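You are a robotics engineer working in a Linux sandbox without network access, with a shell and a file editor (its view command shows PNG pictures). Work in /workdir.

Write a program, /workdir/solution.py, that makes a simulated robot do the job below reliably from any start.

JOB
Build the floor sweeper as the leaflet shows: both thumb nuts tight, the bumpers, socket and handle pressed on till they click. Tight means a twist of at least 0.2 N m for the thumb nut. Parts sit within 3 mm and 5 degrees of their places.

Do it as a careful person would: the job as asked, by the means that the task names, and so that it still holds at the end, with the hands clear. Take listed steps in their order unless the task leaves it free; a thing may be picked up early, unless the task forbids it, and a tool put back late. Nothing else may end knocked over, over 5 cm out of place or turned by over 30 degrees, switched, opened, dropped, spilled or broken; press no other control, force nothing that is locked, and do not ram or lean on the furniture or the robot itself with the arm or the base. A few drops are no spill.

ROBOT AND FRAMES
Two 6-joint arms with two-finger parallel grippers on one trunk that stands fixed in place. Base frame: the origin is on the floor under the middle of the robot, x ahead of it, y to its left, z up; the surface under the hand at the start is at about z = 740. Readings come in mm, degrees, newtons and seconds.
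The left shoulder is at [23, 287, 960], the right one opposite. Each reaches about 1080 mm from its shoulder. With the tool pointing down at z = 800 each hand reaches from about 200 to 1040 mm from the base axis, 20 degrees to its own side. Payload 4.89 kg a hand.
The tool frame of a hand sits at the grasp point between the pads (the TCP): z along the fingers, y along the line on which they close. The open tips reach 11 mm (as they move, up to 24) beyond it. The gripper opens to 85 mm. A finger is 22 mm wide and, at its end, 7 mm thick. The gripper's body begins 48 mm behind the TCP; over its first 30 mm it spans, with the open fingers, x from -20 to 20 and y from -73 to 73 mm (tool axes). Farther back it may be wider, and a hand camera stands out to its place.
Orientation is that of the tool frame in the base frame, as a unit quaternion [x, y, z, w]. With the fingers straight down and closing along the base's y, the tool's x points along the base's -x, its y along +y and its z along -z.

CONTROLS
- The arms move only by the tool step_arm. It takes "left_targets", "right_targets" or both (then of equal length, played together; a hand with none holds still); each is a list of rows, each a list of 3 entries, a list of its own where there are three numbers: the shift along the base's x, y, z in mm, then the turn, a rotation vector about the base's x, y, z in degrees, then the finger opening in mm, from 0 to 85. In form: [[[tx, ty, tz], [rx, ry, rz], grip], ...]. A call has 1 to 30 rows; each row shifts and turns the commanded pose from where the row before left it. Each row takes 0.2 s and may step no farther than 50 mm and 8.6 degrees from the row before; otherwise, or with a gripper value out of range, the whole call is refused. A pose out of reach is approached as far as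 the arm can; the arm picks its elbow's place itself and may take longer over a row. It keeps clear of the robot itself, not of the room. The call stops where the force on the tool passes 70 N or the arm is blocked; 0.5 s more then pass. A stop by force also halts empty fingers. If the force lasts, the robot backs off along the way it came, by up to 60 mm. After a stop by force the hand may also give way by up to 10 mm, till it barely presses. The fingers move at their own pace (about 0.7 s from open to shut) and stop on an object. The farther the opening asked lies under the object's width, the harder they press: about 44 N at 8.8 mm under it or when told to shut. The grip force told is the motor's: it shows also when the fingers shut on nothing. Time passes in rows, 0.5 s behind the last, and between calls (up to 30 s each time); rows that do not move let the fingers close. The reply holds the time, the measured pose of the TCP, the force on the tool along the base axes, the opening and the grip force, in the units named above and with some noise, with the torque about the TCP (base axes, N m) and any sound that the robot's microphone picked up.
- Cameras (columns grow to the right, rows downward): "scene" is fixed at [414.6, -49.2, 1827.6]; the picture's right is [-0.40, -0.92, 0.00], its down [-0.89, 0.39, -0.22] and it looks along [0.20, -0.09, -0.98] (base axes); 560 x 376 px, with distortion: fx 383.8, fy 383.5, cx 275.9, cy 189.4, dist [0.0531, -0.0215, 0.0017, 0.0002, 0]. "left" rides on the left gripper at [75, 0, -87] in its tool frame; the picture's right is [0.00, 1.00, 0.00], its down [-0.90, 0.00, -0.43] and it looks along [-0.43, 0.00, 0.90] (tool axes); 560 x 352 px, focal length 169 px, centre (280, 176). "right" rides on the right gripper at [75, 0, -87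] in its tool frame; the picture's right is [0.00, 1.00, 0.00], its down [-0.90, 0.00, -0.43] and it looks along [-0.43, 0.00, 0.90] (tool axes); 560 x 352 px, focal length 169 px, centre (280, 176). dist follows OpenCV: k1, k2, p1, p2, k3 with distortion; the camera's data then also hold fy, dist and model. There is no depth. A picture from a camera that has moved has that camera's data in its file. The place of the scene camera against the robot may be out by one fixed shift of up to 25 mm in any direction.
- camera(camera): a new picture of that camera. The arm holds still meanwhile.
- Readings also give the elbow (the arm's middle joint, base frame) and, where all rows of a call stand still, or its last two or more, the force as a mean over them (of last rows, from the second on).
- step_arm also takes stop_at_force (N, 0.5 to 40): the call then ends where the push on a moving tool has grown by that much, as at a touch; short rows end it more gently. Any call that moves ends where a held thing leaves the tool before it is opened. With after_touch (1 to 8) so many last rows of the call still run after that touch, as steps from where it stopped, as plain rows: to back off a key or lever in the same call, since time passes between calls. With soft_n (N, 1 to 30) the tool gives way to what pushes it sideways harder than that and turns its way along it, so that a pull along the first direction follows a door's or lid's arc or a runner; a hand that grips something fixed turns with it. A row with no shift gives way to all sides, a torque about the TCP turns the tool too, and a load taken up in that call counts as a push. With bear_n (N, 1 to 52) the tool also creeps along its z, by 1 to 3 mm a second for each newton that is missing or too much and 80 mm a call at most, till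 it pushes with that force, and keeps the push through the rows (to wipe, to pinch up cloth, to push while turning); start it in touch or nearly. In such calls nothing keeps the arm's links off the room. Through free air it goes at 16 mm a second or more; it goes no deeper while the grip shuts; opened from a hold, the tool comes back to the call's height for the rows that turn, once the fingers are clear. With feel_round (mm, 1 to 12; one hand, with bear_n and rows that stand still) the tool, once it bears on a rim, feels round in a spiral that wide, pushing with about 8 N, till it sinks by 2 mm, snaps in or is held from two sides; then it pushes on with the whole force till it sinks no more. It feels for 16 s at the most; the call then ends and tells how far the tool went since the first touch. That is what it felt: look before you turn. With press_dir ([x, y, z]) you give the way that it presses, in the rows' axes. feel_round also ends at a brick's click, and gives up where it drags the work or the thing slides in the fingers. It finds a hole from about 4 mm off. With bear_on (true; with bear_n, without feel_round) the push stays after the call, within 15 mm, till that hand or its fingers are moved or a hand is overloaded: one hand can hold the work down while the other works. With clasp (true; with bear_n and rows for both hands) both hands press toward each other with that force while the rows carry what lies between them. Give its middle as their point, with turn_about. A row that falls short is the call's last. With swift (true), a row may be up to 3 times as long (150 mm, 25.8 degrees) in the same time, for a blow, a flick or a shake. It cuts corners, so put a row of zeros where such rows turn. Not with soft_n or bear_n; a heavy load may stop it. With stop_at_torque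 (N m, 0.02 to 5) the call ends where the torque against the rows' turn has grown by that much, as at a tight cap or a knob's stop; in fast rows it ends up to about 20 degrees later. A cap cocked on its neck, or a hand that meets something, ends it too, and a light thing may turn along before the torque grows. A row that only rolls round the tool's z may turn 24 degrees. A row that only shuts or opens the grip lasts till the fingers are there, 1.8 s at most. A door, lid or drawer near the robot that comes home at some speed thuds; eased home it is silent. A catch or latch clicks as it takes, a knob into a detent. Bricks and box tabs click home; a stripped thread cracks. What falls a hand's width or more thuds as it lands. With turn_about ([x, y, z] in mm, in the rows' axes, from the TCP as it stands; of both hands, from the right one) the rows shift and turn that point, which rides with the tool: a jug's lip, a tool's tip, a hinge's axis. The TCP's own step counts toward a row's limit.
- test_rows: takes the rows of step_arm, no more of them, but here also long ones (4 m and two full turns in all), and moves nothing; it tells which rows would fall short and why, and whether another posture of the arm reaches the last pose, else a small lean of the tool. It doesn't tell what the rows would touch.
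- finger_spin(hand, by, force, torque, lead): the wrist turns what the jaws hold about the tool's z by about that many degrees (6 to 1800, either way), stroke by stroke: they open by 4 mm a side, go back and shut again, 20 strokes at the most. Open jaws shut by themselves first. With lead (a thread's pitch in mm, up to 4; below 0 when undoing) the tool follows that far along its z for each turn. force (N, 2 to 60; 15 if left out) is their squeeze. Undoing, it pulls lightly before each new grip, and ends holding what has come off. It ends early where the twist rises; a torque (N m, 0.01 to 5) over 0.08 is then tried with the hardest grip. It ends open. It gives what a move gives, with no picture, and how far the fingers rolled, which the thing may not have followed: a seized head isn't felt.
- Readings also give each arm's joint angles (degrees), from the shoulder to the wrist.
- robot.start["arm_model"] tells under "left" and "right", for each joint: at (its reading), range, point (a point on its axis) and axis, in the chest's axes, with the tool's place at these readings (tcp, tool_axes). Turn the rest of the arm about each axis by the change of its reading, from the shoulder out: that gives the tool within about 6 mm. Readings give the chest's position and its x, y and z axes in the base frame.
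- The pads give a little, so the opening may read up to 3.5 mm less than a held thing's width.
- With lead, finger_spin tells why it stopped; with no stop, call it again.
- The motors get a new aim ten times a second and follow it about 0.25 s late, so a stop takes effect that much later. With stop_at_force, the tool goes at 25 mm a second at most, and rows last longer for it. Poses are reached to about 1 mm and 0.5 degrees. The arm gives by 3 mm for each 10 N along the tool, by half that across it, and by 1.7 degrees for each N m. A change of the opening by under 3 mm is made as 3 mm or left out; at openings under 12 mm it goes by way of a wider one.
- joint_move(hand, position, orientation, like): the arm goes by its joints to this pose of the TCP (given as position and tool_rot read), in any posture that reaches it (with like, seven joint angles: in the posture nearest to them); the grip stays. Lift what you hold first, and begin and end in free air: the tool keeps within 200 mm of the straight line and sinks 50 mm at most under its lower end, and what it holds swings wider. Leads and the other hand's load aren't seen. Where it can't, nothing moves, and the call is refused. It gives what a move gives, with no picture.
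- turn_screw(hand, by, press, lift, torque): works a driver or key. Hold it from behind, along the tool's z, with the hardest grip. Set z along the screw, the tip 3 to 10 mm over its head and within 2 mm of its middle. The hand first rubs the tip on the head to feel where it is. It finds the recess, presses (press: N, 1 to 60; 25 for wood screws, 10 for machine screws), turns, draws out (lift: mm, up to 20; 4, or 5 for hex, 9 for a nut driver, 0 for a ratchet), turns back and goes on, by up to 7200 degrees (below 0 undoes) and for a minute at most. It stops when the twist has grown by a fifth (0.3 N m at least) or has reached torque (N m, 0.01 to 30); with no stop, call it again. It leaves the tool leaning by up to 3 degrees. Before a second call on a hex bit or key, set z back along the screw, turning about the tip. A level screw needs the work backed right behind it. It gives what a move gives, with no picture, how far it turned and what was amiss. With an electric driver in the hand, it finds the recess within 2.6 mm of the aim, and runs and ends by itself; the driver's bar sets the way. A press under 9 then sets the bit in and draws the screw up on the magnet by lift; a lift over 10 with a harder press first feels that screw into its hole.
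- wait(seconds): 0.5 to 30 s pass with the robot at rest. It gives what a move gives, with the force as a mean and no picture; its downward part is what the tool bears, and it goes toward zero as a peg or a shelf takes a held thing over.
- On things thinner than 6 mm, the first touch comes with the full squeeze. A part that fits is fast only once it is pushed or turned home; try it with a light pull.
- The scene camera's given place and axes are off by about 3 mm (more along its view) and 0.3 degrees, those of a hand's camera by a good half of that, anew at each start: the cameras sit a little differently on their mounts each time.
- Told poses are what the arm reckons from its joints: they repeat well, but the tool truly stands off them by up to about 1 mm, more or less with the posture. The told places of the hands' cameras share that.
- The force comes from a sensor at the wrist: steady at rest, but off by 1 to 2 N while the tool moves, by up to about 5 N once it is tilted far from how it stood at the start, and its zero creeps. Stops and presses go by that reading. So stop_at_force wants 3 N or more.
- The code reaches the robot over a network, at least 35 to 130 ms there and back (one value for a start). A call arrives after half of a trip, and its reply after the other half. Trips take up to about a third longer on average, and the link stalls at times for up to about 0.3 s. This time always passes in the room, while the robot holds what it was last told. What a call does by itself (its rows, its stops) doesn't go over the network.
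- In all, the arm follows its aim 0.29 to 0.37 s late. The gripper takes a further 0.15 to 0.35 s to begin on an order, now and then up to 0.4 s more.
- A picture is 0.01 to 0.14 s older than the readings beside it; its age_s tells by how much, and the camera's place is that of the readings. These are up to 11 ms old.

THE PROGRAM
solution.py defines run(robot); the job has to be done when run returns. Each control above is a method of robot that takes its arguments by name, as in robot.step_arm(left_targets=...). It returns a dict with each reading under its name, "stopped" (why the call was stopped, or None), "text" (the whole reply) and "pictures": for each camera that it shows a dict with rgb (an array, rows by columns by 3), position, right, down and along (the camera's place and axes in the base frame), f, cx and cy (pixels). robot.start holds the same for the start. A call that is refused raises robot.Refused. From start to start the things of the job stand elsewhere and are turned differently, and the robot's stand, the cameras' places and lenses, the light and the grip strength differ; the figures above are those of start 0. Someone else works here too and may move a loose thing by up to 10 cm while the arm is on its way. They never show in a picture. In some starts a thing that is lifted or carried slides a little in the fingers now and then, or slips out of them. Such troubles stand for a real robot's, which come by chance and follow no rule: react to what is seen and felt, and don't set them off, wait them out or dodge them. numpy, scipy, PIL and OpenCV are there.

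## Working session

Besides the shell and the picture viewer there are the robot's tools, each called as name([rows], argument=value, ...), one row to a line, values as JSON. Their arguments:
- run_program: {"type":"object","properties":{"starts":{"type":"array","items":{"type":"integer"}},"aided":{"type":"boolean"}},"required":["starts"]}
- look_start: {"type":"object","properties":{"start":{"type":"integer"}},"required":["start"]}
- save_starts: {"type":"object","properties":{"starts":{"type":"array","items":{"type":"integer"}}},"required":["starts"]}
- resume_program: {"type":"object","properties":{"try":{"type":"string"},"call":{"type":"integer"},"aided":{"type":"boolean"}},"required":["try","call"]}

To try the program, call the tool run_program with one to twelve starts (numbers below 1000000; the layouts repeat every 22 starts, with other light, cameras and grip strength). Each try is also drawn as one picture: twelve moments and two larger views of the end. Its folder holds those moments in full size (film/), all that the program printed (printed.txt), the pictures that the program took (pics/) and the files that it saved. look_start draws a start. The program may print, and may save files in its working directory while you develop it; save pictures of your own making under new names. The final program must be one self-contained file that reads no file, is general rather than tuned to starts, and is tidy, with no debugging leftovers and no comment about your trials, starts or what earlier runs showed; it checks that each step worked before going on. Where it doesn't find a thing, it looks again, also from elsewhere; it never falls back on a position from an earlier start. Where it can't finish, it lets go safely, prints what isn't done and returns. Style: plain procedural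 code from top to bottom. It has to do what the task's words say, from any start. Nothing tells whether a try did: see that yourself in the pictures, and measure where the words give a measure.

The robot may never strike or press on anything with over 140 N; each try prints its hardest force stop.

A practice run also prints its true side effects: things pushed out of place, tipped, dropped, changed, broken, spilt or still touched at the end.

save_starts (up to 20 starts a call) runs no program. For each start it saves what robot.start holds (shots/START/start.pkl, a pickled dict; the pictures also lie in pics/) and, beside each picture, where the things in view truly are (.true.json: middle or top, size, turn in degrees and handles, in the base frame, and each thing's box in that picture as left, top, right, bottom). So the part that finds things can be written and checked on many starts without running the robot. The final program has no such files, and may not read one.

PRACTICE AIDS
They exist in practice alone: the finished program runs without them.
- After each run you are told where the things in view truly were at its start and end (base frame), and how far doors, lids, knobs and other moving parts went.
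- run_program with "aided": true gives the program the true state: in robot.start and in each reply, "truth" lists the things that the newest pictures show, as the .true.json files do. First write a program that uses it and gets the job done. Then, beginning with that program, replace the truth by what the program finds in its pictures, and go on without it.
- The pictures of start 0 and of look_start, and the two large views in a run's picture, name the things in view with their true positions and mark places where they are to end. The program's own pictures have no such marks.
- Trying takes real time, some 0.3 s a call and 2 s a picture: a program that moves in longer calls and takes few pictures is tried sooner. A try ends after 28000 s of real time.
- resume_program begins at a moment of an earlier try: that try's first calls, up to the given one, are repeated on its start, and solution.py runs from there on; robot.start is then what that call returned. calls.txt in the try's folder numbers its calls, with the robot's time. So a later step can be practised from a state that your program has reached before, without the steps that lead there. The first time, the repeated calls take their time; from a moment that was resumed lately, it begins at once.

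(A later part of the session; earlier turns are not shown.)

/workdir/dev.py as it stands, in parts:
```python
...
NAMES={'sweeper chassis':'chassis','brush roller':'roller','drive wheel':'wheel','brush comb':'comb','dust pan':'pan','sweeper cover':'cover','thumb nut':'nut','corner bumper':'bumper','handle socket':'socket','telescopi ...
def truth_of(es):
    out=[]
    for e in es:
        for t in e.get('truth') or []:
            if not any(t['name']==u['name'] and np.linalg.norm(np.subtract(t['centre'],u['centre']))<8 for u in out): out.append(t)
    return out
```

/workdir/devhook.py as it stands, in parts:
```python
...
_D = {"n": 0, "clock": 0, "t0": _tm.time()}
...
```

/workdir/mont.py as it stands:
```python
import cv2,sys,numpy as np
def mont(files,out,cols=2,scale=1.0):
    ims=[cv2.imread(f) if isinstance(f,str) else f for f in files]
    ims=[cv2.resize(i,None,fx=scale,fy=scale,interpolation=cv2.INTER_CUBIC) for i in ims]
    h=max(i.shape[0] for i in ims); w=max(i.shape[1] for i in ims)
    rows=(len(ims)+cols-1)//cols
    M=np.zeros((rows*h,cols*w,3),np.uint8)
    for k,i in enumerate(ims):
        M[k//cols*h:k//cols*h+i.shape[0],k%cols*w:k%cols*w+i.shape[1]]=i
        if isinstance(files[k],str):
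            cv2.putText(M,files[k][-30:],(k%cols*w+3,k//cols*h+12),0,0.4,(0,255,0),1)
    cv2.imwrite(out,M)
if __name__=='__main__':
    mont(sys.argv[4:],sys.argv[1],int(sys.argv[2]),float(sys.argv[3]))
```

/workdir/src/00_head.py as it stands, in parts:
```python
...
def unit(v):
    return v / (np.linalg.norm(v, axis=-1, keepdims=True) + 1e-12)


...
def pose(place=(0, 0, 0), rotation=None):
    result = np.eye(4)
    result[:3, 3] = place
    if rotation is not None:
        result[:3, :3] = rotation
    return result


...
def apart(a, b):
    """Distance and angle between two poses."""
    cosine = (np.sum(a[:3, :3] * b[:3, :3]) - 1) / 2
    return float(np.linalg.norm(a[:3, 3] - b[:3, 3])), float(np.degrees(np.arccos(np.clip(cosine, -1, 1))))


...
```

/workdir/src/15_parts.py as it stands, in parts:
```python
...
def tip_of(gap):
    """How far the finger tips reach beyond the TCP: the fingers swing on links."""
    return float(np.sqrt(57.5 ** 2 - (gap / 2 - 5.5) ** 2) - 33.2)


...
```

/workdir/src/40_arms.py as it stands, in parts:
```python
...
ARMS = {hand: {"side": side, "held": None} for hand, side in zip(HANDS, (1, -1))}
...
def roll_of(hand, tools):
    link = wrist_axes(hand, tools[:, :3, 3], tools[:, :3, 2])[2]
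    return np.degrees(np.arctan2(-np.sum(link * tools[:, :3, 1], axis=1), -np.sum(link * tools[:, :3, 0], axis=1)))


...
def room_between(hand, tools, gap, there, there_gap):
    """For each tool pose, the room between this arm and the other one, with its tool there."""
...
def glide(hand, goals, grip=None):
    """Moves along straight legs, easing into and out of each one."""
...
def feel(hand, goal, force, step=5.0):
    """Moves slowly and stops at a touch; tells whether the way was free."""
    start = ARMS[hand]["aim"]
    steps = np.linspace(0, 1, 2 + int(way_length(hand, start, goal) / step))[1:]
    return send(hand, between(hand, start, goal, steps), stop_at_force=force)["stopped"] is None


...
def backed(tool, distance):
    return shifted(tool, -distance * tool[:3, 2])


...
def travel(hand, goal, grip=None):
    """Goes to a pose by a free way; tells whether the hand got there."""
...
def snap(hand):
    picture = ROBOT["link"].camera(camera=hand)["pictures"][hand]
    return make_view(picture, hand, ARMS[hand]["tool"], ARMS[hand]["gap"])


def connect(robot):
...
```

View /workdir/v/b.png

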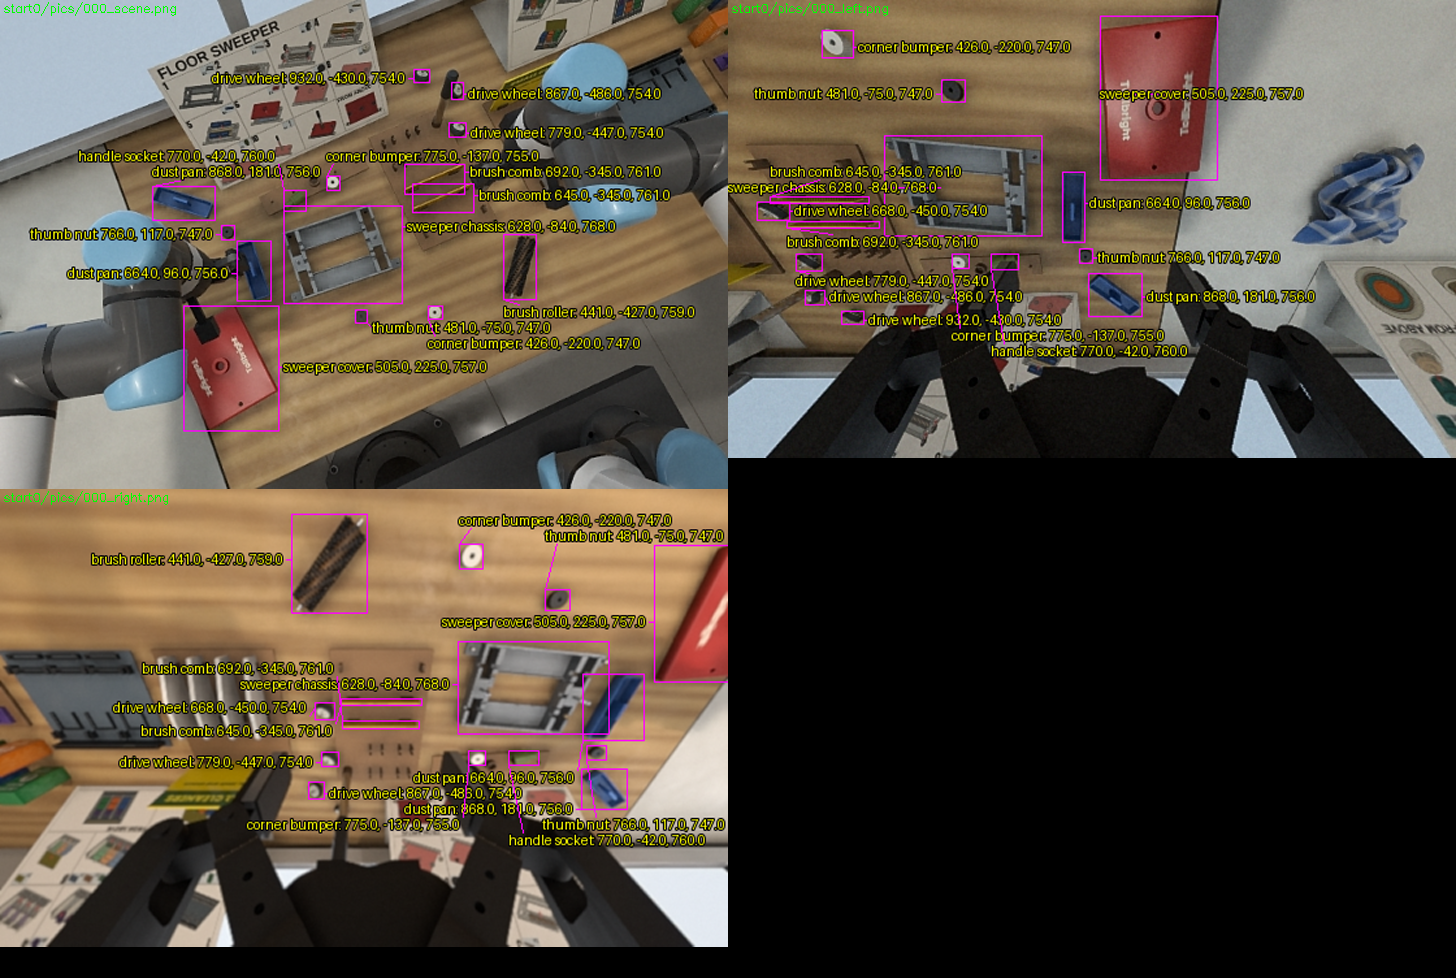

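```bash
cd /workdir && python3 - <<'E'
import json,glob,collections
from dev import *
for s in range(22):
    T=truth_of([{'truth':json.load(open(f))['things']} for f in glob.glob(f'shots/{s}/pics/*.true.json')])
    print(s,' '.join('%s(%d,%d,%d,t%d)'%(NAMES[t['name']][:2],*t['centre'][:2],t['centre'][2]-740,t['tilt'] if NAMES[t['name']]!='chassis' else t['yaw']) for t in T if NAMES[t['name']] in('chassis','wheel','nut','bumper','socket','roller')))
E
```

```text
0 ch(628,-84,28,t-95) ro(441,-427,19,t71) wh(932,-430,14,t121) wh(668,-450,14,t111) wh(779,-447,14,t62) wh(867,-486,14,t62) nu(766,117,7,t0) bu(775,-137,15,t0) nu(481,-75,7,t0) bu(426,-220,7,t0) so(770,-42,20,t90)
1 ch(605,62,28,t-87) ro(510,-182,26,t0) wh(741,-311,14,t121) wh(821,-318,14,t115) wh(621,-303,14,t98) wh(833,-179,14,t62) nu(403,145,7,t0) bu(458,27,7,t0) nu(768,160,15,t0) bu(759,-43,15,t0) so(695,231,12,t90)
2 ch(645,-90,28,t-90) ro(512,-186,18,t0) wh(587,-293,26,t9) wh(767,-406,26,t9) wh(856,-389,14,t74) wh(673,-453,14,t75) nu(680,87,7,t0) bu(834,-137,7,t0) nu(750,93,7,t0) bu(767,-225,11,t22) so(913,186,12,t90)
3 ch(646,53,28,t-92) ro(606,-219,26,t0) wh(708,-325,14,t88) wh(746,-249,26,t9) wh(485,-276,14,t121) wh(886,-288,14,t62) nu(521,-112,7,t0) bu(764,215,7,t0) nu(846,136,7,t0) bu(677,-315,7,t0) so(507,37,12,t90)
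4 ch(572,119,28,t14) ro(635,-145,29,t0) wh(843,-40,19,t65) wh(540,-122,14,t115) wh(914,-115,14,t121) wh(850,-261,14,t62) nu(840,162,15,t0) bu(747,212,7,t0) nu(762,308,7,t0) bu(764,-283,7,t0) so(891,68,12,t90)
5 ch(581,90,28,t-97) ro(439,-179,18,t0) wh(733,-210,26,t9) wh(843,-268,14,t121) wh(551,-215,26,t9) wh(610,-305,14,t63) nu(704,244,7,t0) bu(414,142,7,t0) nu(715,-74,7,t0) bu(776,66,7,t0) so(725,67,31,t0)
6 ch(667,-77,28,t-92) ro(507,-259,23,t4) wh(617,-459,14,t121) wh(858,-341,14,t75) wh(805,-471,14,t63) wh(766,-512,14,t99) nu(549,-136,7,t0) bu(818,128,7,t0) nu(462,-122,7,t0) bu(970,-324,7,t0) so(416,-46,12,t90)
7 ch(587,-75,28,t-90) ro(444,-247,18,t0) wh(426,-64,14,t105) wh(814,-358,14,t63) wh(649,-455,14,t121) wh(486,-366,14,t105) nu(772,89,7,t0) bu(725,-137,15,t0) nu(758,-30,15,t0) bu(771,-474,7,t0) so(791,18,12,t90)
8 ch(606,-20,28,t179) ro(642,-184,18,t0) wh(736,-200,29,t0) wh(543,-279,17,t49) wh(1011,-239,15,t112) wh(959,-325,14,t62) nu(908,150,12,t47) bu(948,257,7,t0) nu(782,129,7,t0) bu(816,-44,7,t0) so(809,55,12,t90)
9 ch(643,-86,28,t-88) ro(506,-134,18,t0) wh(496,-396,14,t121) wh(746,-470,14,t62) wh(852,-355,15,t86) wh(822,-169,19,t95) nu(776,-27,15,t0) bu(810,-82,11,t21) nu(980,-358,7,t0) bu(806,-140,12,t24) so(886,210,12,t90)
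10 ch(552,87,28,t-122) ro(561,-144,26,t0) wh(749,-76,14,t121) wh(929,-216,14,t121) wh(787,-183,26,t9) wh(769,-317,14,t62) nu(933,318,7,t0) bu(797,136,15,t0) nu(717,43,7,t0) bu(726,95,7,t0) so(838,-53,14,t73)
11 ch(579,-46,28,t91) ro(451,-297,22,t4) wh(861,-421,14,t121) wh(527,-402,14,t120) wh(727,-196,14,t90) wh(813,-318,14,t100) nu(398,-55,7,t0) bu(449,17,7,t0) nu(691,-422,7,t0) bu(780,30,7,t0) so(730,-88,20,t90)
12 ch(530,-28,28,t-3) ro(414,-397,18,t0) wh(412,-265,14,t121) wh(734,-482,14,t62) wh(652,-396,26,t9) wh(692,-454,14,t62) nu(620,-183,7,t0) bu(713,-177,7,t0) nu(723,32,7,t0) bu(778,-7,15,t0) so(947,-356,12,t90)
13 ch(552,65,28,t70) ro(487,-174,24,t6) wh(836,-207,14,t121) wh(694,-336,14,t62) wh(852,-316,14,t62) wh(753,-81,14,t111) nu(698,243,7,t0) bu(788,202,7,t0) nu(737,19,15,t0) bu(790,-42,7,t0) so(699,-70,12,t90)
14 ch(517,93,28,t94) ro(535,-195,29,t0) wh(434,-236,14,t121) wh(774,-304,14,t121) wh(841,-265,14,t75) wh(554,-294,18,t57) nu(669,155,7,t0) bu(784,141,13,t30) nu(669,67,7,t0) bu(728,-59,13,t36) so(771,223,12,t90)
15 ch(695,10,28,t-90) ro(527,-251,18,t0) wh(838,-365,14,t121) wh(930,-322,14,t62) wh(844,-169,29,t0) wh(923,-261,14,t62) nu(855,155,11,t41) bu(535,-14,7,t0) nu(871,2,15,t0) bu(865,94,15,t0) so(728,179,12,t90)
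16 ch(650,67,28,t-90) ro(557,-260,26,t0) wh(742,-86,14,t82) wh(515,-80,14,t121) wh(834,-315,14,t89) wh(872,-284,14,t75) nu(529,-1,7,t0) bu(836,56,7,t0) nu(740,-344,7,t0) bu(827,-26,11,t20) so(739,12,12,t90)
17 ch(641,-55,28,t-90) ro(507,-331,23,t5) wh(881,-363,14,t121) wh(820,-463,14,t91) wh(536,-60,14,t62) wh(775,-295,26,t9) nu(774,42,15,t0) bu(895,259,7,t0) nu(468,-202,7,t0) bu(788,-116,15,t0) so(513,83,12,t90)
18 ch(586,54,28,t-175) ro(545,-161,18,t0) wh(609,-325,14,t115) wh(952,-312,14,t62) wh(653,-174,26,t9) wh(745,-340,14,t75) nu(951,325,7,t0) bu(820,165,15,t0) nu(830,13,15,t0) bu(752,43,7,t0) so(887,197,12,t90)
19 ch(645,60,28,t-90) ro(450,-146,23,t5) wh(771,-296,18,t37) wh(517,-49,14,t62) wh(743,-157,29,t0) wh(671,-251,26,t9) nu(764,219,7,t0) bu(823,107,15,t0) nu(818,28,15,t0) bu(509,106,7,t0) so(747,19,12,t90)
20 ch(483,83,28,t49) ro(509,-244,18,t0) wh(858,-322,14,t117) wh(738,-269,26,t9) wh(920,-256,14,t62) wh(645,-304,14,t121) nu(659,111,7,t0) bu(835,187,7,t0) nu(751,32,12,t46) bu(508,-111,7,t0) so(881,-187,12,t90)
21 ch(494,17,28,t10) ro(566,-235,22,t6) wh(915,-236,14,t98) wh(910,-276,14,t62) wh(758,-34,14,t62) wh(797,-346,14,t75) nu(664,71,7,t0) bu(751,273,7,t0) nu(756,200,7,t0) bu(697,120,7,t0) so(866,241,12,t90)
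```

```bash
cd /workdir && cat > e3.py <<'E'
def devrun(robot):
    connect(robot)
    P=np.array([560.,0,1000])
    def tool(along,closing,back):
        along=unit(np.array(along,float)); closing=unit(np.array(closing,float)); closing=unit(closing-along*(along@closing))
        return pose(P-along*back,np.column_stack([np.cross(closing,along),closing,along]))
    for el in (25,45):
        c,s=np.cos(np.radians(el)),np.sin(np.radians(el))
        best={}
        for hand,al,cl,back in (("left",(0,-c,-s),(1,0,0),tip_of(38)-5),("right",(0,c,-s),(0,0,1),tip_of(25)+8)):
            cands=[tool(al,np.multiply(cl,k),back) for k in (1,-1)]
            best[hand]=min(cands,key=lambda t:abs(roll_of(hand,t[None])[0])-100*t[2,0])
        for hand,g in (("left",38),("right",25)):
            print(hand,travel(hand,backed(best[hand],90),g))
        print(room_between("left",best["left"][None],38,best["right"],25))
        glide("left",[best["left"]]); print(apart(ARMS["left"]["tool"],best["left"]))
        glide("right",[backed(best["right"],40)]); print(apart(ARMS["right"]["tool"],backed(best["right"],40)))
        snap("right")
        print(feel("right",backed(best["right"],-10),5),apart(ARMS["right"]["tool"],backed(best["right"],-10)),_D["last"]["stopped"])
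        snap("right");snap("left")
        glide("right",[backed(best["right"],120)]);glide("left",[backed(best["left"],120)])
E
python3 build.py dev e3.py
```

```text
1237 lines
```

run_program(starts=[0], aided=true)

```text
start 0: the program ran to its end; ended at 34 s after 20 calls; force stops 0; side effects: none; picture: runs/007_start0/film.png
truly, at the start (base frame, mm): sweeper chassis middle [628.0, -84.0, 768.0], turned -95.0 degrees; brush roller middle [441.0, -427.0, 759.0], turned -43.0 degrees; drive wheel middle [932.0, -430.0, 754.0], turned 139.0 degrees; drive wheel middle [668.0, -450.0, 754.0], turned 143.0 degrees; drive wheel middle [779.0, -447.0, 754.0], turned 130.0 degrees; drive wheel middle [867.0, -486.0, 754.0], turned 53.0 degrees; brush comb middle [645.0, -345.0, 761.0], turned -90.0 degrees; dust pan middle [664.0, 96.0, 756.0], turned -3.0 degrees; brush comb middle [692.0, -345.0, 761.0], turned -90.0 degrees; dust pan middle [868.0, 181.0, 756.0], turned -132.0 degrees; sweeper cover middle [505.0, 225.0, 757.0], turned 5.0 degrees; thumb nut middle [766.0, 117.0, 747.0], turned 156.0 degrees; corner bumper middle [775.0, -137.0, 755.0], turned 2.0 degrees; thumb nut middle [481.0, -75.0, 747.0], turned -174.0 degrees; corner bumper middle [426.0, -220.0, 747.0], turned 175.0 degrees; handle socket middle [770.0, -42.0, 760.0], turned 19.0 degrees
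truly, at the end (base frame, mm): sweeper chassis middle [628.0, -84.0, 768.0], turned -95.0 degrees; brush roller middle [441.0, -427.0, 759.0], turned -43.0 degrees; drive wheel middle [932.0, -430.0, 754.0], turned 139.0 degrees; drive wheel middle [779.0, -447.0, 754.0], turned 130.0 degrees; drive wheel middle [867.0, -486.0, 754.0], turned 53.0 degrees; brush comb middle [645.0, -345.0, 761.0], turned -90.0 degrees; dust pan middle [664.0, 96.0, 756.0], turned -3.0 degrees; brush comb middle [692.0, -345.0, 761.0], turned -90.0 degrees; dust pan middle [868.0, 181.0, 756.0], turned -132.0 degrees; sweeper cover middle [505.0, 225.0, 757.0], turned 5.0 degrees; thumb nut middle [766.0, 117.0, 747.0], turned 156.0 degrees; corner bumper middle [775.0, -137.0, 755.0], turned 2.0 degrees; thumb nut middle [481.0, -75.0, 747.0], turned -174.0 degrees; corner bumper middle [426.0, -220.0, 747.0], turned 175.0 degrees; handle socket middle [770.0, -42.0, 760.0], turned 19.0 degrees; telescopic handle middle [812.0, -411.0, 853.0], turned -90.0 degrees
left True
right True
[8.]
(0.5469352369116663, 0.1367669028686741)
(0.5997522241971028, 0.13240499688985963)
True (0.7793020195582268, 0.23853064979768285) None
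left True
right True
[8.]
(0.807688606270303, 0.3957496129388367)
(1.1036354073293513, 0.11799066268840322)
True (0.5792377186828576, 0.1780078079160455) None
calls 20 clock 34.4 real 27 cpu 1
```

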